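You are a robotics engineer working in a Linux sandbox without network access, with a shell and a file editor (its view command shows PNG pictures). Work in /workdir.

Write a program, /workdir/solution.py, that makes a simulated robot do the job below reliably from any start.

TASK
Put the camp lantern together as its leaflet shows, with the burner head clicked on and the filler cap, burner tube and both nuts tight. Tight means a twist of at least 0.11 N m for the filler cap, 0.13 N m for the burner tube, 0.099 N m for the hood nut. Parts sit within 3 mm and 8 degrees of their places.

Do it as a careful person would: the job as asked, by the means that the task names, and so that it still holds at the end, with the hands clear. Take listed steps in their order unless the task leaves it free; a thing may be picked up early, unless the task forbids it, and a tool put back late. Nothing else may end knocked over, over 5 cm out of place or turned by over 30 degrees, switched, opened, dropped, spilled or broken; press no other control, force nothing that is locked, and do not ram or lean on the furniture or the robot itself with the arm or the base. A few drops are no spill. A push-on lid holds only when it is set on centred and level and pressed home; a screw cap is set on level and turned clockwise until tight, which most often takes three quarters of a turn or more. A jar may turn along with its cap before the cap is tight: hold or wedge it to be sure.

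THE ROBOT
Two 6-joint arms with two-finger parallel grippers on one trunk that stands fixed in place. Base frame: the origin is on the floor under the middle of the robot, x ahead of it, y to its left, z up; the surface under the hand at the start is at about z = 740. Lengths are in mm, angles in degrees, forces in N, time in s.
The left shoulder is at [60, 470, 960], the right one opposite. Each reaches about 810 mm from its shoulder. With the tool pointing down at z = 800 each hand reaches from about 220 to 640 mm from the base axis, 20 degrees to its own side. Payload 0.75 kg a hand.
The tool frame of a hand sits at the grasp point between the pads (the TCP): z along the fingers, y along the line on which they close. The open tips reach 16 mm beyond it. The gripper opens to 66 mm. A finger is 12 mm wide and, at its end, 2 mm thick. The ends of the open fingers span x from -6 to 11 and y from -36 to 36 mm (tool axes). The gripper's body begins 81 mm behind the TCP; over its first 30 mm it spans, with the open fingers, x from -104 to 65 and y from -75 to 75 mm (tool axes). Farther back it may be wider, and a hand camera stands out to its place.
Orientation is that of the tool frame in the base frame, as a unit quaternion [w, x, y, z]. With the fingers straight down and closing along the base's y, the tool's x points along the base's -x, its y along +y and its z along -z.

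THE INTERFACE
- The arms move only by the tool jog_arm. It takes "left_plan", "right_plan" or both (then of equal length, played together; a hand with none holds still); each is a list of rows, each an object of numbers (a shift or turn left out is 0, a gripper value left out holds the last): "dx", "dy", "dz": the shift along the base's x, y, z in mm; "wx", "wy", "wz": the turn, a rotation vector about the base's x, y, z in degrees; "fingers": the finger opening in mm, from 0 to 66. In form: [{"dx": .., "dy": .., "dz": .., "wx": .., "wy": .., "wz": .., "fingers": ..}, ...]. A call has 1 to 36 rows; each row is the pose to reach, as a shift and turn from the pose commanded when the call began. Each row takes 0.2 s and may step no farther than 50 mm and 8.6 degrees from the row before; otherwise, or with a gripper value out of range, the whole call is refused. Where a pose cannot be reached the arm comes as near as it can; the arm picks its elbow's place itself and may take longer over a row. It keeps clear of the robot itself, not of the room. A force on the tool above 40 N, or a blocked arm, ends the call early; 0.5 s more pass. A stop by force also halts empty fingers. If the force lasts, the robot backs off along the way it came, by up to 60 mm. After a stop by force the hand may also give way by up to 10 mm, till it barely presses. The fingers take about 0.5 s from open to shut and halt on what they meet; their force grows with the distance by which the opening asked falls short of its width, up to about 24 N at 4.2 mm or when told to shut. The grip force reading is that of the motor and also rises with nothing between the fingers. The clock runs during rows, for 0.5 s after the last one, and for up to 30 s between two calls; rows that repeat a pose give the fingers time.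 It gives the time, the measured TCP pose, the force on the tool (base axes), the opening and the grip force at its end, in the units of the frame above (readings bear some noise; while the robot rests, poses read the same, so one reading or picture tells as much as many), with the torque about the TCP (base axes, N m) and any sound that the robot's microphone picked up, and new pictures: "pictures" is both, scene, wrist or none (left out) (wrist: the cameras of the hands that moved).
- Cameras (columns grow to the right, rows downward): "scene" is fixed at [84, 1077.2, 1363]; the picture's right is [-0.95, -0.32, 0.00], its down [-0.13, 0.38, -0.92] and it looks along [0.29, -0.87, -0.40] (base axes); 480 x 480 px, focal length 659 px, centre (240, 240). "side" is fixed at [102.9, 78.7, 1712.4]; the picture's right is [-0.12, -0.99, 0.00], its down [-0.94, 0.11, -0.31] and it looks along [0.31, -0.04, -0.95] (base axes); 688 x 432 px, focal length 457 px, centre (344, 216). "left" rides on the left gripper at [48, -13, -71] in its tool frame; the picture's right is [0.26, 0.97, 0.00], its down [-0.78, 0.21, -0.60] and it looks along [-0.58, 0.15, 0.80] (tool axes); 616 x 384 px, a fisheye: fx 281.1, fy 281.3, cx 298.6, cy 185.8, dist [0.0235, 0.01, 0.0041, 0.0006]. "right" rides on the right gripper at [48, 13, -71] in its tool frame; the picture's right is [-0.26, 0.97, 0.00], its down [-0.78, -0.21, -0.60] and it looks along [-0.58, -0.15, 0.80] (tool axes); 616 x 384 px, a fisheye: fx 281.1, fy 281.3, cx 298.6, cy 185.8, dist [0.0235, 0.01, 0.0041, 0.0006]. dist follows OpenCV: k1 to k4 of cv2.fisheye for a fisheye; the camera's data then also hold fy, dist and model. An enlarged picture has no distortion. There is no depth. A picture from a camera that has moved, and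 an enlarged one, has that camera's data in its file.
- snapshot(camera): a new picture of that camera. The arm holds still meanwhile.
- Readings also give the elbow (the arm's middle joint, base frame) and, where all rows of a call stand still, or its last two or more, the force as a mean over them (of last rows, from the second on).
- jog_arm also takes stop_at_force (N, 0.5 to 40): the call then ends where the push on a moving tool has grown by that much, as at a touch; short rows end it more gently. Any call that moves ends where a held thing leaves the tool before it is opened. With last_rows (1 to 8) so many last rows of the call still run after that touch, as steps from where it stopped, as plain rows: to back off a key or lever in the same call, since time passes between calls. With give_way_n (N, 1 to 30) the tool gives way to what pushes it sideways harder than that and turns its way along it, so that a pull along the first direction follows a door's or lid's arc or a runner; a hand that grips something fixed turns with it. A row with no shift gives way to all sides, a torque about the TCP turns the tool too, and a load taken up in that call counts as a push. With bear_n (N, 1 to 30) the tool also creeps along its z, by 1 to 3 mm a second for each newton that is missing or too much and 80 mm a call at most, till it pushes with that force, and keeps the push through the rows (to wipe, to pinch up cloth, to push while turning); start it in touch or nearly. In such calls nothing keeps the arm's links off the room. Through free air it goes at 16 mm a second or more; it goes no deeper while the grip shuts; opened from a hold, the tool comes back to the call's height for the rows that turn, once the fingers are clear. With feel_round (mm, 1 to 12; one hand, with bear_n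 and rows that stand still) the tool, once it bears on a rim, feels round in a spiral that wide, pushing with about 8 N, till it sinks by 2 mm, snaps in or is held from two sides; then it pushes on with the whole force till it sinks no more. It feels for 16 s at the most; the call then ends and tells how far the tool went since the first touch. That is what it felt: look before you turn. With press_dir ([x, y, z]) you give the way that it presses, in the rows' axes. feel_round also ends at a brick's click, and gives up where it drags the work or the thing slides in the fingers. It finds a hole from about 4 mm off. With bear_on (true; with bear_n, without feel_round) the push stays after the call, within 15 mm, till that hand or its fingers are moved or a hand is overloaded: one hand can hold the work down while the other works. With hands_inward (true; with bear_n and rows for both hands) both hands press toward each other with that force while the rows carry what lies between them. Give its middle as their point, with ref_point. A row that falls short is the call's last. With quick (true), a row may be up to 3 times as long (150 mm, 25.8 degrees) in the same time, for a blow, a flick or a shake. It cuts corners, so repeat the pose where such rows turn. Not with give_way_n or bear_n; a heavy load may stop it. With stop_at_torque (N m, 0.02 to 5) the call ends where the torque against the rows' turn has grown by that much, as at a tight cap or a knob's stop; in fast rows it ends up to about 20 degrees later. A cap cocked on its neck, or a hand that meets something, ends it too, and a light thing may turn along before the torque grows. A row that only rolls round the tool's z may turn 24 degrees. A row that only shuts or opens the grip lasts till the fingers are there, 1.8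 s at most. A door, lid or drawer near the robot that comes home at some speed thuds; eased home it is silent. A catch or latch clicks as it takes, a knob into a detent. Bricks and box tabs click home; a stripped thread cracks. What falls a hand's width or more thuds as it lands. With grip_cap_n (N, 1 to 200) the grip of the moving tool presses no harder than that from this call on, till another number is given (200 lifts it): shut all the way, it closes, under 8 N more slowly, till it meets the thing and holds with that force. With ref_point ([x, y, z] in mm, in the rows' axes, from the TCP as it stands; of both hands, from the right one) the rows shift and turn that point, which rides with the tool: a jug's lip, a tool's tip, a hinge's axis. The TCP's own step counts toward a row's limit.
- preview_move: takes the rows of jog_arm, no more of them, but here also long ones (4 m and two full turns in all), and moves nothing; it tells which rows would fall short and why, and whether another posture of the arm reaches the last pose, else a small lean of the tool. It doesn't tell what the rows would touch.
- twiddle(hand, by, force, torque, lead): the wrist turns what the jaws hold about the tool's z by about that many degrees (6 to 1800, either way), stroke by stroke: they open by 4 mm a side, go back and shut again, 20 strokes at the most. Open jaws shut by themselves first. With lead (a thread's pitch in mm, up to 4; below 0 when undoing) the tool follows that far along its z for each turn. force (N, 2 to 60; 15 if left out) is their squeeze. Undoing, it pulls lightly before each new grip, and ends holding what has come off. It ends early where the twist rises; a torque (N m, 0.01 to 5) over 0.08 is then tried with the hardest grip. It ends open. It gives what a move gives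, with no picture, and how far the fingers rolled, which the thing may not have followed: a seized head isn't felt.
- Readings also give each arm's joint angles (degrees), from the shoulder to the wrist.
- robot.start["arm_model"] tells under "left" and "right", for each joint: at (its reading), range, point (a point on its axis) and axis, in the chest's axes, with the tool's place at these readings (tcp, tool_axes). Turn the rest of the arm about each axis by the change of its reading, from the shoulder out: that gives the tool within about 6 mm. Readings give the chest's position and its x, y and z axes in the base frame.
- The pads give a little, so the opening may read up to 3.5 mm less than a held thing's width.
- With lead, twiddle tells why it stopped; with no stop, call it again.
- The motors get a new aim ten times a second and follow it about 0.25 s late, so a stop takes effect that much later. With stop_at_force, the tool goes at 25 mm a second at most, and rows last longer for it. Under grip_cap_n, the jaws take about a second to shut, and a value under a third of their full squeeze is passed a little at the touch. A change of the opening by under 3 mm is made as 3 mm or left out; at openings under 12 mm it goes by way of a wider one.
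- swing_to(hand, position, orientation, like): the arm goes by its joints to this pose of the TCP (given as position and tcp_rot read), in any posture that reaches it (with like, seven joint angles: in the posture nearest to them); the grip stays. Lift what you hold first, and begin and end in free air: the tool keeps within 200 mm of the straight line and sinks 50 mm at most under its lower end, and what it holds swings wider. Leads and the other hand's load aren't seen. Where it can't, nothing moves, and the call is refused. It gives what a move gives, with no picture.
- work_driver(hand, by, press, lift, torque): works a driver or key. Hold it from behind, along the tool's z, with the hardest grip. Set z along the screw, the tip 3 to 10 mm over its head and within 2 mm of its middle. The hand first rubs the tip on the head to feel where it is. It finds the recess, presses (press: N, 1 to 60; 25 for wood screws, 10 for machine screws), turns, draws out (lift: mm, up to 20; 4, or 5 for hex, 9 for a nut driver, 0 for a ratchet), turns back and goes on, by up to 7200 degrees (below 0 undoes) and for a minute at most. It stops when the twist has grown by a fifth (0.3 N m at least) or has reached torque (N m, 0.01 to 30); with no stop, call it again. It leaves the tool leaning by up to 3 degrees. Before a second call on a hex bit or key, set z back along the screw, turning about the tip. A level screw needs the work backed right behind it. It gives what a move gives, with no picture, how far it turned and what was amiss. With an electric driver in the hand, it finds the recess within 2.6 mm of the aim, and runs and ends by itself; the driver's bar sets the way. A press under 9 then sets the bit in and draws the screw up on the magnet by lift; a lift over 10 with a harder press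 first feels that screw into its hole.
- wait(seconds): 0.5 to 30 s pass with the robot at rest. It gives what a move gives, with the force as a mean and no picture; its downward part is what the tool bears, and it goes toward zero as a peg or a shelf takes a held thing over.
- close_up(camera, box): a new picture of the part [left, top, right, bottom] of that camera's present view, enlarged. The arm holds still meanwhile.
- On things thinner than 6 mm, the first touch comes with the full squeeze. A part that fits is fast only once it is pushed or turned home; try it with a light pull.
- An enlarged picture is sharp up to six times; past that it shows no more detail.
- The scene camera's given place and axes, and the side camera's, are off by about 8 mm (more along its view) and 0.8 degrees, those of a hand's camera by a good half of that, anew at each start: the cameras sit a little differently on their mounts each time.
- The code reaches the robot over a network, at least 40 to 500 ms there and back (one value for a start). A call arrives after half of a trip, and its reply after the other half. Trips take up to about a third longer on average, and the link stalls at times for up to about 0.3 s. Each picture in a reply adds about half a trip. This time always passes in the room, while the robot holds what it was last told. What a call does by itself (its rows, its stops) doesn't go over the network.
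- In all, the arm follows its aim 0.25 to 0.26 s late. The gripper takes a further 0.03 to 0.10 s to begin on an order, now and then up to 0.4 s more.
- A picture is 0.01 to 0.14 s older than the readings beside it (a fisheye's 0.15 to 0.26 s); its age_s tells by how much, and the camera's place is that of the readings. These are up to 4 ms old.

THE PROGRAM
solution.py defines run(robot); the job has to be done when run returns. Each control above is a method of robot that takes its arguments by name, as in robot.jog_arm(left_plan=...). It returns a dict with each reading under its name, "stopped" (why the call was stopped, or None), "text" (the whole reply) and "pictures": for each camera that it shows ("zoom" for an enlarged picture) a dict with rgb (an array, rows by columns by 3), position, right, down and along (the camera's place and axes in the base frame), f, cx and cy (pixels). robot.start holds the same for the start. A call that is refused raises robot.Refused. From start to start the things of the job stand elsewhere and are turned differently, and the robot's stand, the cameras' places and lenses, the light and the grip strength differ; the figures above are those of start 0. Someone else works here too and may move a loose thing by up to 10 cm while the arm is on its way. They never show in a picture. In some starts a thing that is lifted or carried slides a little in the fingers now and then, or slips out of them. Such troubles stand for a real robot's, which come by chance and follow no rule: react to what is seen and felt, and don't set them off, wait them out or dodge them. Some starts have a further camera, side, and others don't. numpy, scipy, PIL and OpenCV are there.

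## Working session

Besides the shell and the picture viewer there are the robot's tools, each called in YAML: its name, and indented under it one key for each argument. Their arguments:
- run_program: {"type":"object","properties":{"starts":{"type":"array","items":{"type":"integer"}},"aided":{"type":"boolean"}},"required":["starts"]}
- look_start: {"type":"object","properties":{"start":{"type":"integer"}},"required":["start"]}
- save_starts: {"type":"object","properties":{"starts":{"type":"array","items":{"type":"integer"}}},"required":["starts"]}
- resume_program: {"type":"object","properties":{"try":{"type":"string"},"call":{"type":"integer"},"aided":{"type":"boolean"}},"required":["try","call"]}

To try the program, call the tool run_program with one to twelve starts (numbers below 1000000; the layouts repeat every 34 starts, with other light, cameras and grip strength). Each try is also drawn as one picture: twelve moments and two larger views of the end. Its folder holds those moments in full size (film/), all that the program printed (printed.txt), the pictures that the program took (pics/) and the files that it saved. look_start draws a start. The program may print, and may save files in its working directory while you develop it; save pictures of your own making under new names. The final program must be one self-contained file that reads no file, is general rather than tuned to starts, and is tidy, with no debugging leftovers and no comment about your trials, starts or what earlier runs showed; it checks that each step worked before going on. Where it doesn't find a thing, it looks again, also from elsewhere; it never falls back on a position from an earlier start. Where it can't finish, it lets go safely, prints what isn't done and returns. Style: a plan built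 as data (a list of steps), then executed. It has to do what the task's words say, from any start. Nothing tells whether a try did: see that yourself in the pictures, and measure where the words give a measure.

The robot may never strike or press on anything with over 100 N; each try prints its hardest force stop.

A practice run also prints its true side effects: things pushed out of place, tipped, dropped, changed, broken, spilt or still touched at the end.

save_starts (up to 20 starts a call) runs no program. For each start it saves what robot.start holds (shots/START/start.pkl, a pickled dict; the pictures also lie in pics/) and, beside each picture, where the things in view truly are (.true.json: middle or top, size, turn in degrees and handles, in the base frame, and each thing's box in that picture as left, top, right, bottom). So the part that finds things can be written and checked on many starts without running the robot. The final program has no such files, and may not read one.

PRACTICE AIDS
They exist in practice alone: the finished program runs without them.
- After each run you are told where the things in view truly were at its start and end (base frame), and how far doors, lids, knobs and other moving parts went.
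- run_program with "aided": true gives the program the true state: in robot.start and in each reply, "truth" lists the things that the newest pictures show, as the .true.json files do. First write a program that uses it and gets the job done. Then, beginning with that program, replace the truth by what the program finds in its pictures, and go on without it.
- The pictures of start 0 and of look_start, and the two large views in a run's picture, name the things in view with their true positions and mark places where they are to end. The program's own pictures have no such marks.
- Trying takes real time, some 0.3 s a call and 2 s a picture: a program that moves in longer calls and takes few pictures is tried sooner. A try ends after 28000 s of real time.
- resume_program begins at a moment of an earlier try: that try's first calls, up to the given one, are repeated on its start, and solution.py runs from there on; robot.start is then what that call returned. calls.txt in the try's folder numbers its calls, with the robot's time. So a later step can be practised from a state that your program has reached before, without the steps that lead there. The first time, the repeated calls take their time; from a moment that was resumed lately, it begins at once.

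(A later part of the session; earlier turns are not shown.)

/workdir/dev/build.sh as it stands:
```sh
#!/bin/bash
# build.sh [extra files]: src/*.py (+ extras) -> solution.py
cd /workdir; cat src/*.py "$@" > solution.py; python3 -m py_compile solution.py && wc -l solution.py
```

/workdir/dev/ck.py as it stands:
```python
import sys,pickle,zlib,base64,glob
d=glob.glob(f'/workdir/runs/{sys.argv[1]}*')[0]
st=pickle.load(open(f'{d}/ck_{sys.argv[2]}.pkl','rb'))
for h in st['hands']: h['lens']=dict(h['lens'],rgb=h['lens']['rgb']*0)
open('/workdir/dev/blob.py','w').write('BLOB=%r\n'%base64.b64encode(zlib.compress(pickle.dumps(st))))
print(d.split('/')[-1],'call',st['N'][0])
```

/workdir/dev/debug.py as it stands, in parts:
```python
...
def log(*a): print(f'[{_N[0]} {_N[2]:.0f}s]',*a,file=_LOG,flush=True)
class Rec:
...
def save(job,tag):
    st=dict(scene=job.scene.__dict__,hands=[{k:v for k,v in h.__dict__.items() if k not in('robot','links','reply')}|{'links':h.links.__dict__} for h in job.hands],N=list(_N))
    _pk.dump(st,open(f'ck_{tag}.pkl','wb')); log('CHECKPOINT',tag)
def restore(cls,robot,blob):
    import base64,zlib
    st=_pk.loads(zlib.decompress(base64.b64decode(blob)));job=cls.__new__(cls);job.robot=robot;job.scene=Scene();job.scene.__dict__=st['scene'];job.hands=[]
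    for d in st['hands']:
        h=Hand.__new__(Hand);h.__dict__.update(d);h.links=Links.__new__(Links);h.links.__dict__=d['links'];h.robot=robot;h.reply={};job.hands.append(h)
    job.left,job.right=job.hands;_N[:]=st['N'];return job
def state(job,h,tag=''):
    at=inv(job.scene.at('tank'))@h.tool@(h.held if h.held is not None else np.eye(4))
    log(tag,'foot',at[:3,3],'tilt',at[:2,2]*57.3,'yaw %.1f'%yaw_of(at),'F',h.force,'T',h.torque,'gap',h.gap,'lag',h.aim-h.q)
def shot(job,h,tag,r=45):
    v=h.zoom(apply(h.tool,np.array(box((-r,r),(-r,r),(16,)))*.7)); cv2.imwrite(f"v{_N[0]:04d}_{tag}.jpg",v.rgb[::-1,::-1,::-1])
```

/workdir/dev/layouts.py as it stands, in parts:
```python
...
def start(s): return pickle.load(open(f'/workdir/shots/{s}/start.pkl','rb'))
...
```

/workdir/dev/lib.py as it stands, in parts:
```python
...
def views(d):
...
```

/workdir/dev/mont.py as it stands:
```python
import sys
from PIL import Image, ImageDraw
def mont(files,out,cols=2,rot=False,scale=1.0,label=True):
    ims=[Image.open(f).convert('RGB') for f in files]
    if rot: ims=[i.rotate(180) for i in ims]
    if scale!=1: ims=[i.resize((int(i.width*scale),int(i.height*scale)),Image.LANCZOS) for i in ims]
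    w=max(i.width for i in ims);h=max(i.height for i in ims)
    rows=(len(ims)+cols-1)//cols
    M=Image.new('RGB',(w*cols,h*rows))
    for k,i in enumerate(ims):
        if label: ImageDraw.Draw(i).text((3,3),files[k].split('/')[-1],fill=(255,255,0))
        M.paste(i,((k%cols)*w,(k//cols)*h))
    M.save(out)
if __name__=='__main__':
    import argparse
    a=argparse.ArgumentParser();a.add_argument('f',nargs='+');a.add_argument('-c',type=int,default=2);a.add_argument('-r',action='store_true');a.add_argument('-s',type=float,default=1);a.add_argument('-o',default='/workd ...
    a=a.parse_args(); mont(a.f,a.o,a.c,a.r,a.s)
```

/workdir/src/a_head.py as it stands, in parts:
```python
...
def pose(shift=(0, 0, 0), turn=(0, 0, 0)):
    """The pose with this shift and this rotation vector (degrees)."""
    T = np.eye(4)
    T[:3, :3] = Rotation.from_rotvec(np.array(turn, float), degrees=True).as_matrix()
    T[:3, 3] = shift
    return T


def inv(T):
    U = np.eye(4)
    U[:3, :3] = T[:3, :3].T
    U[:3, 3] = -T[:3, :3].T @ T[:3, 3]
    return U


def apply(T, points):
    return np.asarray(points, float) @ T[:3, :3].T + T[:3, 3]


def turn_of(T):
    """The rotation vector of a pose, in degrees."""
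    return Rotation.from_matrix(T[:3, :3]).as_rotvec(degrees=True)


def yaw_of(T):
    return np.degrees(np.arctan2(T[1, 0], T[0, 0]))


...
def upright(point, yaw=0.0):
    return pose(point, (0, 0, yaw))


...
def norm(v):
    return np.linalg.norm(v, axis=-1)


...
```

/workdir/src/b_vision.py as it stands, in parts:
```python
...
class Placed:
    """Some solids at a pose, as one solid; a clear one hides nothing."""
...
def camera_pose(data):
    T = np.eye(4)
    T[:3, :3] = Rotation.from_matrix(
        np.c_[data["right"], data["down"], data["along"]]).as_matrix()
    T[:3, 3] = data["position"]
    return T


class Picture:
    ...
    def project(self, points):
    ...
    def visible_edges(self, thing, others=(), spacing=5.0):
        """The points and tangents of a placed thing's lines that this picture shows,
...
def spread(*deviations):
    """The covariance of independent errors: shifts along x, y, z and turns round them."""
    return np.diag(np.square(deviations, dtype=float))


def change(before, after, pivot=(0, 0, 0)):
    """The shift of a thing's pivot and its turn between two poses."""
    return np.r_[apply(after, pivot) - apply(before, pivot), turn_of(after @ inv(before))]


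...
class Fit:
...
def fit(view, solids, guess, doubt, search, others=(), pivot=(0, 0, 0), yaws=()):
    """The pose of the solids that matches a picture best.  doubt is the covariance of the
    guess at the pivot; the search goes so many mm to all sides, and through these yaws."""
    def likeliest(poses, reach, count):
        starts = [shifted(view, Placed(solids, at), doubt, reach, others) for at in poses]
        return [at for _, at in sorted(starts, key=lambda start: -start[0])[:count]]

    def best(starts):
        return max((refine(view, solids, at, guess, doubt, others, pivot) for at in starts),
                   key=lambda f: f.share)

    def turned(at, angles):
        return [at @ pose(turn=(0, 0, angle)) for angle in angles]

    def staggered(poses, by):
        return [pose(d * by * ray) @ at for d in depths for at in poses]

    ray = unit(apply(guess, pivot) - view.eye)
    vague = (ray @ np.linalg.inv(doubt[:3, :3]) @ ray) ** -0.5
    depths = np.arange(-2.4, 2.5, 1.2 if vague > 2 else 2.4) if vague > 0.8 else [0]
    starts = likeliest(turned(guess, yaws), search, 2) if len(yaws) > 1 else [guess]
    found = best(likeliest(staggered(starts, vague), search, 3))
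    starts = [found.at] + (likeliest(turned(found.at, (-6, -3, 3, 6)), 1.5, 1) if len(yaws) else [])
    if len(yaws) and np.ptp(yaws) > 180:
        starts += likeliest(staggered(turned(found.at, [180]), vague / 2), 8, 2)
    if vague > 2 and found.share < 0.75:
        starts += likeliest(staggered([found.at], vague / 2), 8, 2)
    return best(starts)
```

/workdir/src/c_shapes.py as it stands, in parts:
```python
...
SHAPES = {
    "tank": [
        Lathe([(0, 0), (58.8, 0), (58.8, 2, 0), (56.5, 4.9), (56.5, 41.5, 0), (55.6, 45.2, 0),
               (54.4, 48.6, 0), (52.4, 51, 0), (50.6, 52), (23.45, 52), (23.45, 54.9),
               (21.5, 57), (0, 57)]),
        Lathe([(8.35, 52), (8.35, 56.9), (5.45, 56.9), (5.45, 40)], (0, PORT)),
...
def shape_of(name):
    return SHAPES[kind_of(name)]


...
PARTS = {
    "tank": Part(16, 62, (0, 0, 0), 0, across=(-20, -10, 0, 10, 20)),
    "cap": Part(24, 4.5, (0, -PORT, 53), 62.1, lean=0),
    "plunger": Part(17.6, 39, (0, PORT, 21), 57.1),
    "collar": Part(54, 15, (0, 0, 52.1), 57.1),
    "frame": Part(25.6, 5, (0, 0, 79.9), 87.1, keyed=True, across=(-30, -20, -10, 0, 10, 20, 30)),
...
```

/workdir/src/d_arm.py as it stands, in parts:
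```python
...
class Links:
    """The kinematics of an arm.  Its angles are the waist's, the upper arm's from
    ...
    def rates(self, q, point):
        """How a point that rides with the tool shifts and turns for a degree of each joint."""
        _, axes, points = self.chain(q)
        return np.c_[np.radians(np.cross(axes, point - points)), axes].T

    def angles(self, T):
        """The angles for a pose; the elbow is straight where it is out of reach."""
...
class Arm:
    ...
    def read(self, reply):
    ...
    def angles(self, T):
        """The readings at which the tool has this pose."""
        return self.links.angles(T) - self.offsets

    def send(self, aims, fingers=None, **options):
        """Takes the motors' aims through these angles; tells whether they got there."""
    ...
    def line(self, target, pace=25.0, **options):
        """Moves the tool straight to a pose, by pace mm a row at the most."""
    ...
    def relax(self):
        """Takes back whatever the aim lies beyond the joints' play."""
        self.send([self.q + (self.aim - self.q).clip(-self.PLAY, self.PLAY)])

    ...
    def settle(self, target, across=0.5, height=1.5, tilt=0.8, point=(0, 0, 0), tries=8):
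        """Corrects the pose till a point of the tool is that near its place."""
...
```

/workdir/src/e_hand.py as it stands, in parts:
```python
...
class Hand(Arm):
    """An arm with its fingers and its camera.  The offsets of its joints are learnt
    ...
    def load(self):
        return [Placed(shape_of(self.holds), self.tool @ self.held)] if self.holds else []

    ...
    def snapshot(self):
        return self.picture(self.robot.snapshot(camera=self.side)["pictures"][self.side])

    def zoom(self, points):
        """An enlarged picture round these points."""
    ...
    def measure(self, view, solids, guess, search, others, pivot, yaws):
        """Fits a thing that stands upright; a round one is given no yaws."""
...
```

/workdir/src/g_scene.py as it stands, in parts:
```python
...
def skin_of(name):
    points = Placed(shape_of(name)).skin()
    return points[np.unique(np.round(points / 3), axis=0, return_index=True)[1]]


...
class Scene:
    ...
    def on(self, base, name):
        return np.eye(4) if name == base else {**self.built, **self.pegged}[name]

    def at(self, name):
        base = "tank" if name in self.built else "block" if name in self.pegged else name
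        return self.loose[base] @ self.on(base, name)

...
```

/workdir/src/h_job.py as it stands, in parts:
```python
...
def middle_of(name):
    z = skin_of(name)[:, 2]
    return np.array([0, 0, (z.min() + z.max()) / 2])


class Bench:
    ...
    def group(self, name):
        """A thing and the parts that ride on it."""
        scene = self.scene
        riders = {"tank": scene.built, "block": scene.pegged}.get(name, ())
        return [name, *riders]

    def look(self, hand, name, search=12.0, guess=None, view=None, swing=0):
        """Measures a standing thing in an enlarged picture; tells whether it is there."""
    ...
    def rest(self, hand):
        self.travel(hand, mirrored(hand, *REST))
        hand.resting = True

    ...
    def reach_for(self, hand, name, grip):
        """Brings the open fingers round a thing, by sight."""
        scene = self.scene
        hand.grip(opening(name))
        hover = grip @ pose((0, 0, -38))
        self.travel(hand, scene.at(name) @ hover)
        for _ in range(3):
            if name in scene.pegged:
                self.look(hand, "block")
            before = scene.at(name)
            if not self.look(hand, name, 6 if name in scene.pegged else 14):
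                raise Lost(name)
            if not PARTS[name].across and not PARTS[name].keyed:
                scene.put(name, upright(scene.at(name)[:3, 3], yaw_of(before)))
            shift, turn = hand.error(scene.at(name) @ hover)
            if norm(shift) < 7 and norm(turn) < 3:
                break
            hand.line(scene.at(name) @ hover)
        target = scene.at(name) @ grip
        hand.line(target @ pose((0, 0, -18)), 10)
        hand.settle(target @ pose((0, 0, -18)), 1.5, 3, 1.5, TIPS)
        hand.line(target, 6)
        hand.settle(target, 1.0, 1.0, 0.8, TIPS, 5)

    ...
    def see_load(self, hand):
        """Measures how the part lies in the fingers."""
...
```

```bash
cd /workdir && python3 - <<'E'
p='src/b_vision.py';s=open(p).read()
old=s[s.index("    starts = [found.at] + (likeliest("):]
new='''    for _ in range(3):
        starts, before = [found.at], found.share
        if len(yaws):
            starts += likeliest(turned(found.at, (-6, -4, -2, 2, 4, 6)), 1.5, 2)
        if len(yaws) and np.ptp(yaws) > 180:
            starts += likeliest(turned(found.at, range(174, 187, 2)), 1.5, 2)
        if vague > 2 and found.share < 0.75:
            starts += likeliest(staggered([found.at], vague / 2), 8, 2)
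        found = best(starts)
        if found.share < before + 0.03:
            break
    return found
'''
s=s.replace(old,new);open(p,'w').write(s)
E
cat > dev/f1.py <<'E'
from lib import *
from layouts import start
import time
for s,c in ((9,(502.5,57.5)),(23,(490,30))):
  class R: start=start(s)
  v=views(f'/workdir/runs/018_start{s}')[0]
  for gx in (-5,0,2.5):
    for gy in (-2.5,0,8):
      h=Hand(R,'left'); h.q=v.hands[0][0];t=time.time()
      f=h.measure(v,[Placed(SHAPES['tank'])],upright((c[0]+gx,c[1]+gy,740)),25,[],middle_of('tank'),np.arange(-180,181,10))
      print('%.2f'%f.share,f.at[:3,3],'%.0f'%yaw_of(f.at),'%.1fs'%(time.time()-t))
E
python3 dev/f1.py
```

```text
0.87 [519.9   46.09 734.69] -5 1.7s
0.87 [519.89  46.09 734.69] -5 1.4s
0.87 [519.89  46.09 734.69] -5 1.4s
0.87 [519.9   46.08 734.69] -5 1.4s
0.87 [519.9   46.09 734.69] -5 1.4s
0.87 [519.89  46.09 734.69] -5 1.4s
0.87 [519.9   46.08 734.69] -5 1.4s
0.87 [519.9   46.09 734.69] -5 1.4s
0.87 [519.89  46.09 734.69] -5 1.3s
0.74 [521.86   5.31 728.75] -2 1.5s
0.75 [521.85   5.33 728.76] -2 1.4s
0.74 [521.85   5.32 728.76] -2 1.4s
0.74 [521.88   5.31 728.74] -2 1.4s
0.75 [521.87   5.31 728.75] -2 1.3s
0.74 [521.85   5.32 728.75] -2 1.4s
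0.75 [521.88   5.31 728.74] -2 1.4s
0.75 [521.88   5.31 728.74] -2 1.4s
0.74 [521.86   5.31 728.75] -2 1.4s
```

```bash
cd /workdir && python3 dev/ck.py 018_start1 over && cat > dev/x4.py <<'E'
def tau(h):
    J=h.links.rates(h.q,h.links.pose(h.q)[:3,3])
    F=np.array(h.reply.get(h.side+'_mean force',h.force))
    return J[:3].T@h.force/1000*57.3+J[3:].T@h.torque
def run(robot):
    robot=Rec(robot); job=restore(Bench,robot,BLOB); hand=job.left
    try:
        for k in range(4):
            hand.line(pose((0,0,-3))@hand.tool,1.5,free=False); state(job,hand); log('tau',tau(hand))
        save(job,'on'); shot(job,hand,'on')
        a0=hand.aim.copy()
        for d in ([0,.5,.5,0,0,0],[0,1,1,0,0,0],[0,1.5,1.5,0,0,0],[0,2,1.5,0,0,0],[0,2,2,0,0,0],[0,2,2,0,1,0],[0,2,2,0,-1,0],[.6,2,2,0,0,0],[-.6,2,2,0,0,0],[0,2,2,1,0,0],[0,2,2,-1,0,0],[0,2,2,0,0,0]):
            hand.send([a0+d]*3); log('lag',hand.aim-hand.q,'tau',tau(hand),'q',hand.q,'F',hand.force)
        hand.send([a0]*3); state(job,hand); shot(job,hand,'on')
        r=robot.twiddle(hand='left',by=120,lead=1.5,torque=0.15); hand.read(r); state(job,hand); shot(job,hand,'tw')
    except Exception: log(_tb.format_exc()); print(_tb.format_exc()[-300:])
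E
dev/build.sh dev/debug.py dev/blob.py dev/x4.py
```

```text
018_start1 call 83
1447 solution.py
```

resume_program:
  try: "018_start1"
  call: 83

```text
start 1: the program ran to its end; ended at 147 s after 21 calls; force stops 0; side effects: none; picture: runs/020_start1/film.png
truly, at the start (base frame, mm): pump plunger middle [414.0, 252.0, 770.0], turned -123.0 degrees; slotted collar middle [618.0, 252.0, 754.0], turned -97.0 degrees; lantern frame middle [461.0, -133.0, 782.0], turned -63.0 degrees; hard mantle middle [558.0, 97.0, 754.0], turned -71.0 degrees; glass globe middle [596.0, -284.0, 774.0], turned -98.0 degrees; lantern hood middle [589.0, -169.0, 748.0], turned -103.0 degrees; filler cap middle [383.0, 203.0, 774.0], turned -123.0 degrees; burner tube middle [352.0, 154.0, 781.0], turned -123.0 degrees; burner head middle [416.0, 113.0, 774.0], turned -123.0 degrees; hood nut middle [478.0, 211.0, 777.0], turned -123.0 degrees; hood nut middle [447.0, 162.0, 777.0], turned -123.0 degrees; drilled parts block middle [415.0, 183.0, 757.0], turned -123.0 degrees; lantern tank middle [523.0, 0.0, 789.0], turned -90.0 degrees
truly, at the end (base frame, mm): pump plunger middle [414.0, 252.0, 770.0], turned -123.0 degrees; slotted collar middle [618.0, 252.0, 754.0], turned -97.0 degrees; lantern frame middle [461.0, -133.0, 782.0], turned -63.0 degrees; hard mantle middle [558.0, 97.0, 754.0], turned -71.0 degrees; glass globe middle [596.0, -284.0, 774.0], turned -98.0 degrees; lantern hood middle [589.0, -169.0, 748.0], turned -103.0 degrees; filler cap middle [282.0, -5.0, 804.0], turned 60.0 degrees; burner tube middle [352.0, 154.0, 781.0], turned -123.0 degrees; burner head middle [416.0, 113.0, 774.0], turned -123.0 degrees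; hood nut middle [478.0, 211.0, 777.0], turned -123.0 degrees; hood nut middle [447.0, 162.0, 777.0], turned -123.0 degrees; lantern tank middle [289.0, 36.0, 789.0], turned -109.0 degrees; drilled parts block middle [415.0, 183.0, 757.0], turned -123.0 degrees; friction plate middle [460.0, -438.0, 754.0], turned -76.0 degrees; long plate rest middle [460.0, -510.0, 746.0], turned -90.0 degrees; friction plate middle [460.0, -582.0, 754.0], turned -90.0 degrees
```

```bash
cd /workdir && cut -c1-220 runs/020_start1/out.txt; grep -A30 twiddle runs/020_start1/replies.txt | grep -v -e right_ -e chest | cut -c1-300; python3 dev/mont.py runs/020_start1/v*.jpg -c 3 -s 0.6
```

```text
[84 118s]  foot [  1.16 -42.25  63.5 ] tilt [-0.41  0.25] yaw -70.0 F [ 1.6 -2.5  1.9] T [ 0.18  0.01 -0.03] gap 23.0 lag [ 0.13  1.43  0.27 -0.24  0.24  0.17]
[84 118s] tau [ 0.19 -1.24 -1.3   0.17 -0.43  0.04]
[85 119s]  foot [  2.25 -43.26  62.58] tilt [-0.67  0.5 ] yaw -70.0 F [-0.5 -0.4  2.4] T [ 0.16  0.04 -0.01] gap 23.0 lag [ 0.13  1.38  0.41 -0.25 -0.06  0.17]
[85 119s] tau [-0.34 -1.14 -0.57 -0.07  0.11  0.02]
[86 121s]  foot [  2.85 -44.21  61.57] tilt [-0.83  0.7 ] yaw -70.0 F [-0.7  0.7  2.3] T [0.18 0.05 0.02] gap 23.0 lag [ 0.14  1.36  0.41 -0.22 -0.16  0.18]
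[86 121s] tau [-0.17 -0.91 -0.18 -0.04  0.35 -0.01]
[87 122s]  foot [  3.61 -44.99  60.86] tilt [-0.98  0.91] yaw -70.0 F [-0.2  1.4  5.9] T [0.23 0.07 0.01] gap 23.0 lag [ 0.13  1.39  0.42 -0.19 -0.2   0.16]
[87 122s] tau [ 0.22 -2.72 -1.02  0.12  0.45 -0.  ]
[87 122s] CHECKPOINT on
[89 124s] lag [ 0.18  1.86  0.72 -0.21  0.4   0.24] tau [-0.14 -6.45 -5.18  0.   -1.4  -0.02] q [-66.19  54.2   59.21   1.56  63.32  26.64] F [ 2.8 -6.9 10.5]
[90 125s] lag [0.09 2.35 1.2  0.08 0.4  0.02] tau [-0.22 -7.89 -6.44  0.06 -1.85  0.02] q [-66.09  54.21  59.23   1.27  63.32  26.85] F [ 3.5 -8.7 12.6]
[91 127s] lag [ 0.03  2.7   0.91 -0.07  0.69 -0.13] tau [-0.06 -9.94 -8.04  0.05 -2.36 -0.03] q [-66.03  54.37  60.03   1.42  63.02  27.  ] F [  4.5 -10.3  15.7]
[92 128s] lag [ 0.04  3.2   0.89 -0.07  0.71 -0.12] tau [-0.05 -9.77 -6.57  0.11 -1.34 -0.01] q [-66.04  54.37  60.04   1.42  63.    26.99] F [ 2.1 -4.9 16.7]
[93 129s] lag [ 0.    3.25  1.29  0.05  0.8  -0.2 ] tau [ -0.07 -11.44  -9.57   0.14  -3.02   0.01] q [-66.    54.32  60.14   1.3   62.92  27.08] F [  5.7 -12.8  17.6]
[94 130s] lag [-0.03  3.2   1.32  0.16  0.87 -0.13] tau [  0.51 -10.5   -8.38   0.27  -2.53  -0.01] q [-65.97  54.36  60.11   1.2   63.84  27.  ] F [ 5.4 -9.6 16.4]
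[95 132s] lag [ 0.07  3.22  0.72 -0.07 -0.01  0.01] tau [ -0.3  -10.35  -6.43  -0.04  -0.79  -0.02] q [-66.07  54.34  60.71   1.42  62.72  26.86] F [ 1.2 -4.1 18.8]
[96 133s] lag [ 0.67  3.26  0.63 -0.07  1.04  0.01] tau [-1.45 -8.43 -5.32 -0.44 -0.99  0.01] q [-66.07  54.31  60.8    1.42  62.67  26.86] F [-1.3 -3.7 14.6]
[97 134s] lag [-0.37  3.17  0.82 -0.44  0.82  0.24] tau [ 1.08 -8.95 -5.85  0.33 -1.14 -0.04] q [-66.23  54.39  60.62   1.79  62.89  26.63] F [ 3.5 -2.9 15.4]
[98 135s] lag [0.27 3.24 0.65 0.4  0.99 0.04] tau [-0.57 -8.33 -5.42 -0.21 -1.03 -0.05] q [-66.27  54.32  60.78   1.95  62.72  26.84] F [ 0.5 -3.9 14.4]
[99 136s] lag [-0.    3.19  0.7  -0.82  0.75  0.07] tau [ 0.54 -7.63 -3.93  0.42 -0.19  0.03] q [-66.    54.37  60.74   1.17  62.96  26.81] F [ 0.6  1.3 14.2]
[100 138s] lag [-0.    3.19  0.7   0.18  0.75  0.07] tau [ 0.03 -7.76 -4.38 -0.02 -0.46 -0.03] q [-66.    54.37  60.74   1.17  62.96  26.81] F [ 0.3 -0.6 14.1]
[101 139s]  foot [ -0.52 -40.32  51.3 ] tilt [-0.01  0.02] yaw -69.6 F [-4.9 11.1 -1.3] T [-0.13 -0.01  0.03] gap 22.9 lag [ 0.06  0.81 -0.43 -0.09 -0.07  0.4 ]
[103 146s]  foot [ -1.68 -41.13  52.57] tilt [-0.55  0.84] yaw 170.2 F [-3.3  9.1  0.2] T [-0.11 -0.09  0.02] gap 36.1 lag [   0.11    0.67    0.09    0.01   -0.12 -119.8 ]
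--- 103 twiddle {'hand': 'left', 'by': 120, 'lead': 1.5, 'torque': 0.15}
time: 146.3
left_position: [278.6, -13.4, 813.1]
left_tcp_rot: [0.006, 0.958, -0.287, 0.019]
left_contact_force: [-3.3, 9.1, 0.2]
left_mean force: [-3.52, 8.01, 0.0]
left_torque: [-0.11, -0.09, 0.02]
left_finger_gap: 36.1
left_grip_force: 0.0
left_joint angles: [66.1, 43.6, 0.0, 70.7, -1.3, 63.6, -146.7]
left_elbow: [161.0, 241.2, 1136.0]
fingers rolled: 120.0
strokes: 2
--- 104 close_up {'camera': 'left', 'box': [208, 46, 413, 251]}
2.64 times; it has an f, cx and cy of its own
```

View /workdir/dev/m.png

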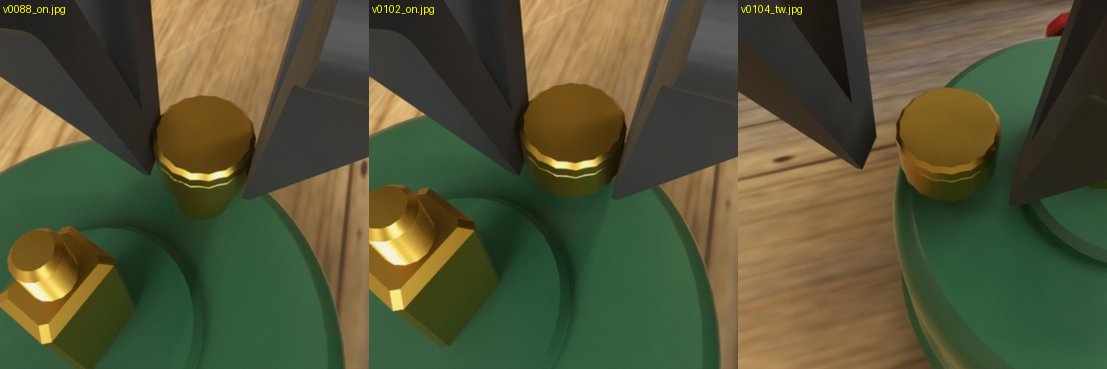

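```bash
cd /workdir && cat >> dev/debug.py <<'E'
def rel(job,h,tag=''):
    """pose of the load on the tank, by sight alone"""
    sc=job.scene; name=h.holds; names=job.group('tank')
    pts=np.vstack([apply(sc.at('tank'),skin_of('tank')),apply(h.tool@h.held,skin_of(name))])
    v=h.zoom(pts)
    sol=[Placed(shape_of(n),sc.on('tank',n)) for n in names]
    t=fit(v,sol,sc.at('tank'),spread(4,4,3,1,1,3),6,h.load(),(0,0,60))
    axes=np.kron(np.eye(2),v.tool[:3,:3])
    p=fit(v,shape_of(name),v.tool@h.held,axes@spread(1.2,.4,2,1.5,2,1)@axes.T,4,(),(0,0,PARTS[name].tips))
    r=inv(t.at)@p.at
    log(tag,'SIGHT foot',r[:3,3],'tilt',r[:2,2]*57.3,'shares %.2f %.2f'%(t.share,p.share),'tank moved',change(sc.at('tank'),t.at,(0,0,60)),'slip',change(h.held,inv(v.tool)@p.at)[:3])
    im=v.rgb.copy()
    for th,o in((Placed(sol,t.at),h.load()),(Placed(shape_of(name),p.at),[])):
        for u in v.project(v.visible_edges(th,o,7.0)[0]): cv2.circle(im,(int(u[0]*8),int(u[1]*8)),7,(255,0,255),-1,cv2.LINE_AA,3)
    cv2.imwrite(f"v{_N[0]:04d}_rel.jpg",im[::-1,::-1,::-1])
    return r
E
cat > dev/x4.py <<'E'
PRESS=np.array([0,.18,.04,0,0,0])
def run(robot):
    robot=Rec(robot); job=restore(Bench,robot,BLOB); hand=job.left; sc=job.scene; part=PARTS['cap']
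    seat=inv(sc.at('tank'))@hand.tool@hand.held; seat=upright(part.seat,yaw_of(seat))
    def tool(h,off=(0,0)): return sc.at('tank')@pose((*off,h-seat[2,3]))@seat@inv(hand.held)
    try:
        for off in [(0,0),(1.5,0),(0,-1.5),(-2.5,0),(0,2.5)]:
            log('=====',off)
            hand.line(tool(part.entry+12,off),4); job.look(hand,'tank',5); job.see_load(hand)
            hand.line(tool(part.entry+2.5,off),3); hand.settle(tool(part.entry+2.5,off),point=hand.held[:3,3],tries=4); state(job,hand,'over'); rel(job,hand)
            q=hand.angles(tool(part.entry-2,off)); lag=np.sign(q-hand.q)*hand.PLAY; lag[[0,3,5]]=(hand.aim-hand.q)[[0,3,5]]; q[[0,3,5]]=hand.q[[0,3,5]]
            hand.send([hand.q+lag,(hand.q+q)/2+lag,q+lag,q+lag+PRESS*2,q+lag+PRESS*2]); state(job,hand,'down'); rel(job,hand)
            J=hand.links.rates(hand.q,apply(hand.tool,hand.held[:3,3]))[:2][:,[0,4]]
            per=1/norm(J.T)
            for r in (1,2,3):
                aims=[]
                for a in np.arange(1,9)*np.pi/4:
                    d=np.zeros(6); d[[0,4]]=(r*per+hand.PLAY[[0,4]])*(np.cos(a),np.sin(a))
                    aims.append(q+lag*(0,1,1,0,0,0)+PRESS*3+d)
                hand.send(aims+[q+lag*(0,1,1,0,0,0)+PRESS*3]*2); state(job,hand,f'r{r}'); z=rel(job,hand)[2,3]
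                if z<part.entry-2.5: break
            hand.relax()
    except Exception: log(_tb.format_exc()); print(_tb.format_exc()[-300:])
E
dev/build.sh dev/debug.py dev/blob.py dev/x4.py
```

```text
1470 solution.py
```

resume_program:
  try: "018_start1"
  call: 83

```text
start 1: the program ran to its end; ended at 237 s after 90 calls; force stops 0; side effects: lantern filler is still touched; picture: runs/021_start1/film.png
truly, at the start (base frame, mm): pump plunger middle [414.0, 252.0, 770.0], turned -123.0 degrees; slotted collar middle [618.0, 252.0, 754.0], turned -97.0 degrees; lantern frame middle [461.0, -133.0, 782.0], turned -63.0 degrees; hard mantle middle [558.0, 97.0, 754.0], turned -71.0 degrees; glass globe middle [596.0, -284.0, 774.0], turned -98.0 degrees; lantern hood middle [589.0, -169.0, 748.0], turned -103.0 degrees; filler cap middle [383.0, 203.0, 774.0], turned -123.0 degrees; burner tube middle [352.0, 154.0, 781.0], turned -123.0 degrees; burner head middle [416.0, 113.0, 774.0], turned -123.0 degrees; hood nut middle [478.0, 211.0, 777.0], turned -123.0 degrees; hood nut middle [447.0, 162.0, 777.0], turned -123.0 degrees; drilled parts block middle [415.0, 183.0, 757.0], turned -123.0 degrees; lantern tank middle [523.0, 0.0, 789.0], turned -90.0 degrees
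truly, at the end (base frame, mm): pump plunger middle [414.0, 252.0, 770.0], turned -123.0 degrees; slotted collar middle [618.0, 252.0, 754.0], turned -97.0 degrees; lantern frame middle [461.0, -133.0, 782.0], turned -63.0 degrees; hard mantle middle [558.0, 97.0, 754.0], turned -71.0 degrees; glass globe middle [596.0, -284.0, 774.0], turned -98.0 degrees; lantern hood middle [589.0, -169.0, 748.0], turned -103.0 degrees; filler cap middle [283.0, -2.0, 808.0], turned -178.0 degrees; burner tube middle [352.0, 154.0, 781.0], turned -123.0 degrees; burner head middle [416.0, 113.0, 774.0], turned -123.0 degrees; hood nut middle [478.0, 211.0, 777.0], turned -123.0 degrees; hood nut middle [447.0, 162.0, 777.0], turned -123.0 degrees; lantern tank middle [290.0, 33.0, 789.0], turned -108.0 degrees; drilled parts block middle [415.0, 183.0, 757.0], turned -123.0 degrees; friction plate middle [460.0, -438.0, 754.0], turned -76.0 degrees; long plate rest middle [460.0, -510.0, 746.0], turned -90.0 degrees; friction plate middle [460.0, -582.0, 754.0], turned -90.0 degrees
```

```bash
cd /workdir && grep -v -e offsets -e look -e settle runs/021_start1/out.txt | sed 's/  */ /g; s/gap 2.\..//; s/yaw [-0-9.]*//; s/ T \[[^]]*\]//' | cut -c1-190
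```

```text
[83 116s] ===== (0, 0)
[86 118s] held cap [-1.88 0.44 17.52] [ -0.3 0.1 -57.3]
[91 126s] over foot [ 0.78 -42.07 65.1 ] tilt [-0.06 -0.11]  F [-2.3 3.1 0.6]  lag [-0.08 1.15 -0.28 0.11 0.14 0.08]
[92 126s] SIGHT foot [ -1.13 -41.47 64.78] tilt [-0.14 -0.08] shares 0.65 0.83 tank moved [-0.15 -0.06 -0.02 -0.03 -0.04 -0.04] slip [ 0.17 -0.12 0.22]
[93 128s] down foot [ -0.69 -40.89 60.5 ] tilt [ 0.04 -0.17]  F [ 2.9 -3.3 11.8]  lag [-0.06 1.63 0.35 0.14 -0.33 0.11]
[94 128s] SIGHT foot [ -2.59 -40.05 60.44] tilt [-0.19 -0.07] shares 0.68 0.83 tank moved [-0.28 -0.29 0.01 -0.08 -0.06 -0.04] slip [ 0.06 -0.08 0.22]
[95 132s] r1 foot [ -0.69 -40.94 60.48] tilt [-0.17 -0.07]  F [-0.4 0.7 9.1]  lag [ 0.06 1.96 0.09 -0.06 0.17 0.27]
[96 132s] SIGHT foot [ -2.57 -40.13 60.38] tilt [-0.5 0.25] shares 0.69 0.85 tank moved [-0.18 -0.31 -0.03 -0.06 -0.07 0.01] slip [ 0.16 -0.06 0.29]
[97 135s] r2 foot [ -1.08 -40.52 60.39] tilt [-0.07 -0.12]  F [-0.2 -0.4 8.6]  lag [ 0.04 1.99 0.03 -0.02 0.1 0.24]
[98 135s] SIGHT foot [ -2.95 -39.79 60.31] tilt [-0.43 0.3 ] shares 0.67 0.85 tank moved [-0.12 -0.34 -0.03 -0.09 -0.07 -0.02] slip [ 0.16 -0.03 0.35]
[99 138s] r3 foot [ -0.81 -40.88 60.38] tilt [-0.17 -0.08]  F [ 0.6 -0.5 10. ]  lag [ 0.06 1.98 0.04 -0.06 0.2 0.36]
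[100 138s] SIGHT foot [ -2.71 -40.09 60.34] tilt [-0.6 0.42] shares 0.68 0.85 tank moved [-0.13 -0.39 -0.03 -0.08 -0.06 -0.01] slip [ 0.15 -0.1 0.31]
[101 140s] ===== (1.5, 0)
[104 142s] held cap [-1.72 0.38 17.54] [ -0. -0.2 -57.3]
[109 150s] over foot [ 0.66 -40.23 62.28] tilt [0.46 0.03]  F [-2.8 8. 1.6]  lag [-0.1 1.03 -0.28 -0.01 -0.14 0.08]
[110 150s] SIGHT foot [ -1.18 -39.67 62.19] tilt [0.3 0.34] shares 0.66 0.84 tank moved [-0.14 -0.26 -0.04 -0.07 -0. -0.04] slip [-0.04 -0.03 0.26]
[111 152s] down foot [ 0.11 -40.52 60.26] tilt [ 0.3 -0.03]  F [-0.7 0.6 10.2]  lag [ 0.03 1.7 0.17 -0.18 -0.29 0.04]
[112 152s] SIGHT foot [ -1.49 -39.99 60.38] tilt [0.1 0.41] shares 0.68 0.85 tank moved [-0.27 -0.06 -0.24 -0.05 -0. -0.03] slip [-0.2 -0.14 0.18]
[113 156s] r1 foot [ 0.3 -40.74 60.16] tilt [0.25 0.13]  F [-1.5 4.7 8.5]  lag [ 0.1 1.92 0.1 -0.09 0.06 -0.1 ]
[114 156s] SIGHT foot [ -1.37 -40.21 60.37] tilt [-0.11 0.9 ] shares 0.69 0.87 tank moved [-0.27 -0.09 -0.2 -0.06 0.01 -0.01] slip [-0.03 0.02 0.17]
[115 159s] r2 foot [ 0.21 -40.99 60.18] tilt [0.4 0.18]  F [-0.2 0. 10.5]  lag [ 0.06 1.85 0.25 0.07 -0.09 -0.04]
[116 159s] SIGHT foot [ -1.43 -40.42 60.36] tilt [-0.02 1.08] shares 0.68 0.86 tank moved [-0.18 -0.11 -0.22 -0.08 0.01 -0.02] slip [-0.16 0.01 0.07]
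[117 163s] r3 foot [ 0.31 -41.05 59.96] tilt [0.25 0.13]  F [ 0.8 0. 10.8]  lag [ 0.12 1.86 0.18 -0.09 0.04 0.01]
[118 163s] SIGHT foot [ -1.27 -40.47 60.31] tilt [-0.36 1.26] shares 0.68 0.85 tank moved [-0.18 -0.34 0.08 -0.06 -0.02 -0.05] slip [-0.17 0.03 -0.04]
[119 165s] ===== (0, -1.5)
[122 166s] held cap [-1.77 0.21 17.35] [ 0.93 -0.69 -57.29]
[127 174s] over foot [ -0.44 -42.28 64.29] tilt [ 0.02 -0.2 ]  F [-0.1 0.7 0.8]  lag [ 0.08 1.17 -0.26 0.14 0.14 -0.08]
[128 174s] SIGHT foot [ -2.23 -41.78 64.45] tilt [0.13 0.14] shares 0.66 0.84 tank moved [-0.14 0.3 -0.12 -0.02 0. -0.03] slip [0.15 0.2 0.03]
[129 177s] down foot [ -0.68 -40.59 60.28] tilt [ 0.01 -0.21]  F [-1.6 2.5 4.4]  lag [-0.03 1.87 -0.16 0.13 -0.07 0. ]
[130 177s] SIGHT foot [ -2.31 -40.39 60.5 ] tilt [-0.04 0.39] shares 0.66 0.85 tank moved [-0.22 0.03 -0.09 -0.02 0. -0.07] slip [-0.08 0.11 0.24]
[131 180s] r1 foot [ -1.11 -40.12 60.29] tilt [ 0.16 -0.41]  F [-0.5 1.1 8.5]  lag [-0.09 1.98 0.02 -0.04 -0.25 0.1 ]
[132 180s] SIGHT foot [ -2.74 -39.89 60.54] tilt [0.16 0.27] shares 0.66 0.85 tank moved [-0.07 -0.03 -0.07 -0.02 -0.01 -0.05] slip [-0.2 0.17 0.09]
[133 184s] r2 foot [ -1.04 -40.08 60.27] tilt [ 0.01 -0.47]  F [-0.3 1. 9.2]  lag [-0.04 2.03 -0.08 -0.2 -0.13 0.22]
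[134 184s] SIGHT foot [ -2.67 -39.85 60.47] tilt [-0.05 0.18] shares 0.66 0.85 tank moved [-0.07 -0.03 -0.12 -0.03 -0.03 -0.04] slip [-0.21 -0.01 0.21]
[135 187s] r3 foot [ -1.2 -40.44 60.29] tilt [ 0.11 -0.26]  F [-1.9 3.5 5.5]  lag [-0.09 2.07 -0.15 0.03 -0.02 -0.09]
[136 187s] SIGHT foot [ -2.84 -40.13 60.55] tilt [0.09 0.31] shares 0.66 0.84 tank moved [-0.13 0.23 -0.03 -0.01 -0.01 -0.04] slip [0.03 0.07 0.26]
[137 189s] ===== (-2.5, 0)
[140 191s] held cap [-1.79 0.44 17.32] [ 1.27 -0.54 -57.28]
[145 198s] over foot [ -2.32 -40.33 63.62] tilt [-0.05 -0.04]  F [ 1.8 -1.5 -3.1]  lag [-0.1 -1.14 0.2 0.14 -0.14 0.08]
[146 198s] SIGHT foot [ -4.21 -39.89 63.58] tilt [-0.22 0.23] shares 0.66 0.84 tank moved [-0.14 0.06 -0.09 -0. -0.04 -0.02] slip [ 0.02 -0.11 0.43]
[147 201s] down foot [ -1.87 -41.37 60.42] tilt [-0. 0.06]  F [-0.2 0.9 7.7]  lag [-0.1 1.51 -0. 0.25 -0.22 0.04]
[148 201s] SIGHT foot [ -3.58 -40.74 60.44] tilt [-0.17 0.41] shares 0.65 0.84 tank moved [-0.19 -0.17 -0.26 -0.01 -0.01 -0.06] slip [-0.07 0.04 0.27]
[149 204s] r1 foot [ -1.83 -41.46 60.42] tilt [-0.01 0.05]  F [-3.5 6.9 5.5]  lag [ 0. 1.67 0.07 0.11 -0.1 0.13]
[150 204s] SIGHT foot [ -3.52 -40.83 60.47] tilt [-0.16 0.37] shares 0.65 0.84 tank moved [-0.16 -0.01 -0.19 -0.01 -0.01 -0.06] slip [-0.05 0.07 0.26]
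[151 208s] r2 foot [ -1.15 -42.09 60.31] tilt [-0.11 0.11]  F [-0.5 0. 9.1]  lag [ 0.01 1.56 0.27 0.07 -0.08 0.15]
[152 208s] SIGHT foot [ -3.04 -41.25 60.45] tilt [-0.29 0.39] shares 0.64 0.85 tank moved [-0.26 -0.19 -0.33 -0.02 0. -0.1 ] slip [-0.06 0.03 0.19]
[153 211s] r3 foot [ -1.34 -41.75 60.33] tilt [0.05 0.16]  F [-1.8 4.7 4.9]  lag [-0.06 1.58 0.23 0.23 -0.12 0.1 ]
[154 211s] SIGHT foot [ -3.16 -40.94 60.47] tilt [-0.13 0.43] shares 0.65 0.84 tank moved [-0.3 0.09 -0.27 -0.03 -0.01 -0.05] slip [-0.06 -0.01 0.3 ]
[155 213s] ===== (0, 2.5)
[158 215s] held cap [-1.83 0.47 17.46] [ 1.32 -0.69 -57.28]
[163 222s] over foot [ 0.9 -38.57 65.33] tilt [-0.17 -0.18]  F [ 0.8 -0.9 -4.1]  lag [-0.1 -1.15 -0.22 0.14 0.14 -0.08]
[164 222s] SIGHT foot [ -1.07 -38.09 65.32] tilt [-0.26 0.03] shares 0.65 0.86 tank moved [-0.09 -0.17 -0.13 -0.03 0.01 -0.06] slip [-0.03 -0.02 0.17]
[165 225s] down foot [ 1.1 -39.37 59.99] tilt [-0.43 0.07]  F [ 4. -6.4 10.4]  lag [-0.05 1.58 0.35 0.12 0.22 0.01]
[166 225s] SIGHT foot [ -0.77 -38.67 60.25] tilt [-0.57 0.38] shares 0.67 0.84 tank moved [-0.06 -0.16 -0.08 -0.03 0.02 -0.07] slip [-0.15 -0. 0.14]
[167 228s] r1 foot [ 1.01 -39.18 59.67] tilt [-0.59 0.01]  F [ 2.6 -5. 11.4]  lag [ 0.11 1.83 0.19 -0.18 0.56 0.22]
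[168 228s] SIGHT foot [ -0.88 -38.66 59.99] tilt [-0.92 1.74] shares 0.68 0.84 tank moved [-0.14 -0.13 -0.14 -0.04 0.01 -0.03] slip [-0.3 -0.14 0.16]
[169 232s] r2 foot [ 0.4 -38. 59.69] tilt [-0.33 -0.24]  F [1.9 1.2 7.6]  lag [ 0.06 1.8 0.24 -0.17 0.17 0.16]
[170 232s] SIGHT foot [ -1.38 -37.53 59.93] tilt [-1.02 2.53] shares 0.67 0.80 tank moved [-0.16 -0.36 -0.04 -0.1 0.03 -0.05] slip [-0.48 -0.11 -0.08]
[171 235s] r3 foot [ 0.48 -38.3 59.6 ] tilt [-0.33 0.02]  F [0.3 1. 9.2]  lag [0.01 1.89 0.06 0.02 0.46 0.11]
[172 235s] SIGHT foot [ -1.63 -37.05 59.85] tilt [-1.31 3.6 ] shares 0.66 0.79 tank moved [-0.45 -1.4 -0.3 -0.07 -0.01 0.28] slip [-0.48 -0.1 -0.02]
```

```bash
cd /workdir && cat > dev/f2.py <<'E'
from lib import *
from layouts import start
S=start(1);L=[Links(S,s) for s in('left','right')]
for v in views('/workdir/runs/018_start1')+views('/workdir/runs/021_start1')[:4]:
    k=int(np.argmin([norm(L[i].pose(v.hands[i][0]+v.hands[i][1])[:3,3]-v.tool[:3,3]) for i in(0,1)]))
    T=L[k].pose(v.hands[k][0]+v.hands[k][1])
    print(v.call,v.tag,k,'crept base',v.tool[:3,3]-T[:3,3],'tool',(inv(T)@v.tool)[:3,3],'q',v.hands[k][0])
E
python3 dev/f2.py; ls runs/018_start1/pics | head -8;  ls runs/018_start1/pics | tail -4
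```

```text
7 tank 0 crept base [-0.4  -0.29  0.3 ] tool [ 0.24 -0.33 -0.42] q [-49.23  13.58  94.1   18.    57.15 -52.01]
8 block 0 crept base [-0.4  -0.19  0.5 ] tool [ 0.2  -0.23 -0.6 ] q [-49.23  13.58  94.1   18.    57.15 -52.01]
9 hood 0 crept base [-0.4  -0.19  0.6 ] tool [ 0.17 -0.23 -0.69] q [-49.23  13.58  94.1   18.    57.15 -52.01]
10 frame 0 crept base [-0.4  -0.09  0.7 ] tool [ 0.15 -0.11 -0.79] q [-49.23  13.58  94.1   18.    57.15 -52.01]
11 collar 0 crept base [-0.6  -0.09  0.8 ] tool [ 0.3  -0.11 -0.95] q [-49.23  13.58  94.1   18.    57.15 -52.01]
12 mantle 0 crept base [-0.6  -0.09  0.9 ] tool [ 0.27 -0.12 -1.05] q [-49.23  13.58  94.1   18.    57.15 -52.01]
13 globe 0 crept base [-0.6  -0.09  0.9 ] tool [ 0.27 -0.12 -1.05] q [-49.23  13.58  94.1   18.    57.15 -52.01]
20 block 1 crept base [ 0.22  0.35 -0.07] tool [-0.2   0.33  0.16] q [ 49.23  13.39  93.9  -17.58  57.54  51.48]
21 block 1 crept base [0.22 0.45 0.03] tool [-0.25  0.43  0.07] q [ 49.23  13.39  93.9  -17.58  57.54  51.48]
24 block 0 crept base [-0.42  0.01  0.42] tool [ 0.5   0.01 -0.31] q [-42.83  28.57  69.05  -6.09  90.49 -40.04]
28 tank 1 crept base [ 0.07  0.11 -0.13] tool [-0.02  0.08  0.17] q [ 50.39  58.28  52.62 -21.7   46.57  45.17]
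30 tank 1 crept base [ 0.43  0.   -0.36] tool [-0.17 -0.14  0.52] q [ 50.45  61.29  44.39 -19.74  49.95  40.07]
40 tank 1 crept base [0.24 0.09 0.08] tool [-0.25  0.06  0.06] q [ 65.84  47.03  70.27 -36.62  52.85  79.25]
43 tank 1 crept base [-0.59 -0.01  0.14] tool [ 0.58  0.07 -0.14] q [54.39 59.91 41.25  0.6  79.03 46.82]
56 tank 1 crept base [-0.23  0.3   0.3 ] tool [ 0.23  0.3  -0.3 ] q [65.   60.36 40.77 -1.02 79.67 65.54]
59 block 0 crept base [-1.29  0.16  0.18] tool [ 1.18 -0.57 -0.14] q [-40.74  36.74  92.71   1.87  50.66  -4.59]
60 cap 0 crept base [-0.99 -0.14  0.28] tool [ 0.76 -0.66 -0.26] q [-40.74  36.74  92.71   1.87  50.66  -4.59]
62 block 0 crept base [-1.04  0.33  0.28] tool [ 1.05 -0.3  -0.29] q [-40.85  35.61  92.02   1.73  50.33  -4.48]
63 cap 0 crept base [-0.94  0.13  0.48] tool [ 0.86 -0.41 -0.49] q [-40.85  35.61  92.02   1.73  50.33  -4.48]
68 held cap 0 crept base [-1.15  0.1   0.28] tool [ 1.01 -0.56 -0.28] q [-40.64  37.4   92.64   1.47  48.43  -3.32]
71 tank 0 crept base [-1.2   1.1   0.34] tool [ 1.13 -1.17 -0.33] q [-64.5   52.55  58.6    0.98  67.22  27.32]
72 held cap 0 crept base [-1.6   1.5  -0.76] tool [ 1.55 -1.55  0.76] q [-64.5   52.55  58.6    0.98  67.22  27.32]
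74 tank 0 crept base [-1.71  1.06 -0.16] tool [ 1.06 -1.71  0.15] q [-65.93  53.27  58.72   1.21  66.22  27.24]
85 tank 0 crept base [-1.87  1.16 -0.04] tool [ 1.17 -1.87  0.04] q [-66.12  53.44  57.49   1.4   67.47  26.85]
86 held cap 0 crept base [-1.77  1.06  0.26] tool [ 1.07 -1.77 -0.26] q [-66.12  53.44  57.49   1.4   67.47  26.85]
103 tank 0 crept base [-1.72  1.15  0.31] tool [ 1.16 -1.71 -0.31] q [-66.27  53.45  58.05   1.75  67.39  26.4 ]
104 held cap 0 crept base [-1.62  1.05  0.81] tool [ 1.06 -1.61 -0.81] q [-66.27  53.45  58.05   1.75  67.39  26.4 ]
000_left.json
000_left.png
000_right.json
000_right.png
000_scene.json
000_scene.png
000_side.json
000_side.png
091_zoom.json
091_zoom.png
105_zoom.json
105_zoom.png
```

```bash
cd /workdir && cat > dev/x4.py <<'E'
def run(robot):
    robot=Rec(robot); job=restore(Bench,robot,BLOB); hand=job.left; sc=job.scene
    def chk(tag):
        robot.wait(seconds=2)
        r=robot.jog_arm(left_plan=[{}],pictures='wrist'); hand.read(r)
        d=inv(hand.links.pose(hand.q))@camera_pose(r['pictures']['left'])
        z=robot.snapshot(camera='left')
        log(tag,d[:3,3],turn_of(d@inv(hand.camera)),'start',hand.camera[:3,3],'snap',z['pictures']['left']['position']-r['pictures']['left']['position'],[k for k in z if k!='pictures'],r['left_position'],hand.links.pose(hand.q)[:3,3])
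    chk('here')
    hand.line(pose((0,0,60))@hand.tool); chk('up')
    hand.line(hand.tool@pose(turn=(0,0,90))); chk('roll')
    hand.line(hand.tool@pose(turn=(0,0,-180))); chk('roll')
    hand.line(hand.tool@pose(turn=(0,0,90))); chk('roll')
    job.rest(hand); chk('rest')
E
dev/build.sh dev/debug.py dev/blob.py dev/x4.py
```

```text
1461 solution.py
```

resume_program:
  try: "018_start1"
  call: 83

```text
start 1: the program ran to its end; ended at 158 s after 23 calls; force stops 0; side effects: lantern filler is still touched; picture: runs/022_start1/film.png
truly, at the start (base frame, mm): pump plunger middle [414.0, 252.0, 770.0], turned -123.0 degrees; slotted collar middle [618.0, 252.0, 754.0], turned -97.0 degrees; lantern frame middle [461.0, -133.0, 782.0], turned -63.0 degrees; hard mantle middle [558.0, 97.0, 754.0], turned -71.0 degrees; glass globe middle [596.0, -284.0, 774.0], turned -98.0 degrees; lantern hood middle [589.0, -169.0, 748.0], turned -103.0 degrees; filler cap middle [383.0, 203.0, 774.0], turned -123.0 degrees; burner tube middle [352.0, 154.0, 781.0], turned -123.0 degrees; burner head middle [416.0, 113.0, 774.0], turned -123.0 degrees; hood nut middle [478.0, 211.0, 777.0], turned -123.0 degrees; hood nut middle [447.0, 162.0, 777.0], turned -123.0 degrees; drilled parts block middle [415.0, 183.0, 757.0], turned -123.0 degrees; lantern tank middle [523.0, 0.0, 789.0], turned -90.0 degrees
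truly, at the end (base frame, mm): pump plunger middle [414.0, 252.0, 770.0], turned -123.0 degrees; slotted collar middle [618.0, 252.0, 754.0], turned -97.0 degrees; lantern frame middle [461.0, -133.0, 782.0], turned -63.0 degrees; hard mantle middle [558.0, 97.0, 754.0], turned -71.0 degrees; glass globe middle [596.0, -284.0, 774.0], turned -98.0 degrees; lantern hood middle [589.0, -169.0, 748.0], turned -103.0 degrees; filler cap middle [273.0, 381.0, 989.0], turned -86.0 degrees; burner tube middle [352.0, 154.0, 781.0], turned -123.0 degrees; burner head middle [416.0, 113.0, 774.0], turned -123.0 degrees; hood nut middle [478.0, 211.0, 777.0], turned -123.0 degrees; hood nut middle [447.0, 162.0, 777.0], turned -123.0 degrees; friction plate middle [460.0, -438.0, 754.0], turned -76.0 degrees; drilled parts block middle [415.0, 183.0, 757.0], turned -123.0 degrees; long plate rest middle [460.0, -510.0, 746.0], turned -90.0 degrees; friction plate middle [460.0, -582.0, 754.0], turned -90.0 degrees; lantern tank middle [291.0, 34.0, 789.0], turned -108.0 degrees
```

```bash
cd /workdir && cut -c1-330 runs/022_start1/out.txt
```

```text
[86 120s] here [ 46.51 -12.5  -67.78] [0.01 0.06 0.03] start [ 45.75 -10.89 -67.41] snap [0. 0. 0.] ['stopped', 'text', 'taken'] [278.7, -12.4, 825.4] [278.7 -12.4 825.4]
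[90 125s] up [ 46.9  -12.49 -67.54] [ 0.02 -0.11  0.12] start [ 45.75 -10.89 -67.41] snap [0.  0.  0.1] ['stopped', 'text', 'taken'] [280.3, -16.5, 887.5] [280.3 -16.5 887.5]
[94 132s] roll [ 45.24 -12.84 -67.47] [-0.08 -0.07  0.02] start [ 45.75 -10.89 -67.41] snap [0.  0.  0.1] ['stopped', 'text', 'taken'] [281.1, -18.8, 904.4] [281.1 -18.8 904.4]
[98 142s] roll [ 45.96 -11.01 -67.96] [0.05 0.06 0.03] start [ 45.75 -10.89 -67.41] snap [0. 0. 0.] ['stopped', 'text', 'taken'] [280.9, -19.7, 908.1] [280.9 -19.7 908.1]
[102 150s] roll [ 46.83 -12.44 -67.58] [0.01 0.   0.02] start [ 45.75 -10.89 -67.41] snap [0. 0. 0.] ['stopped', 'text', 'taken'] [281.4, -20.0, 906.5] [281.4 -20.  906.5]
[106 158s] rest [ 46.32 -11.5  -67.9 ] [-0.03  0.04  0.09] start [ 45.75 -10.89 -67.41] snap [ 0.   0.1 -0.1] ['stopped', 'text', 'taken'] [274.8, 381.7, 1004.4] [ 274.8  381.7 1004.4]
```

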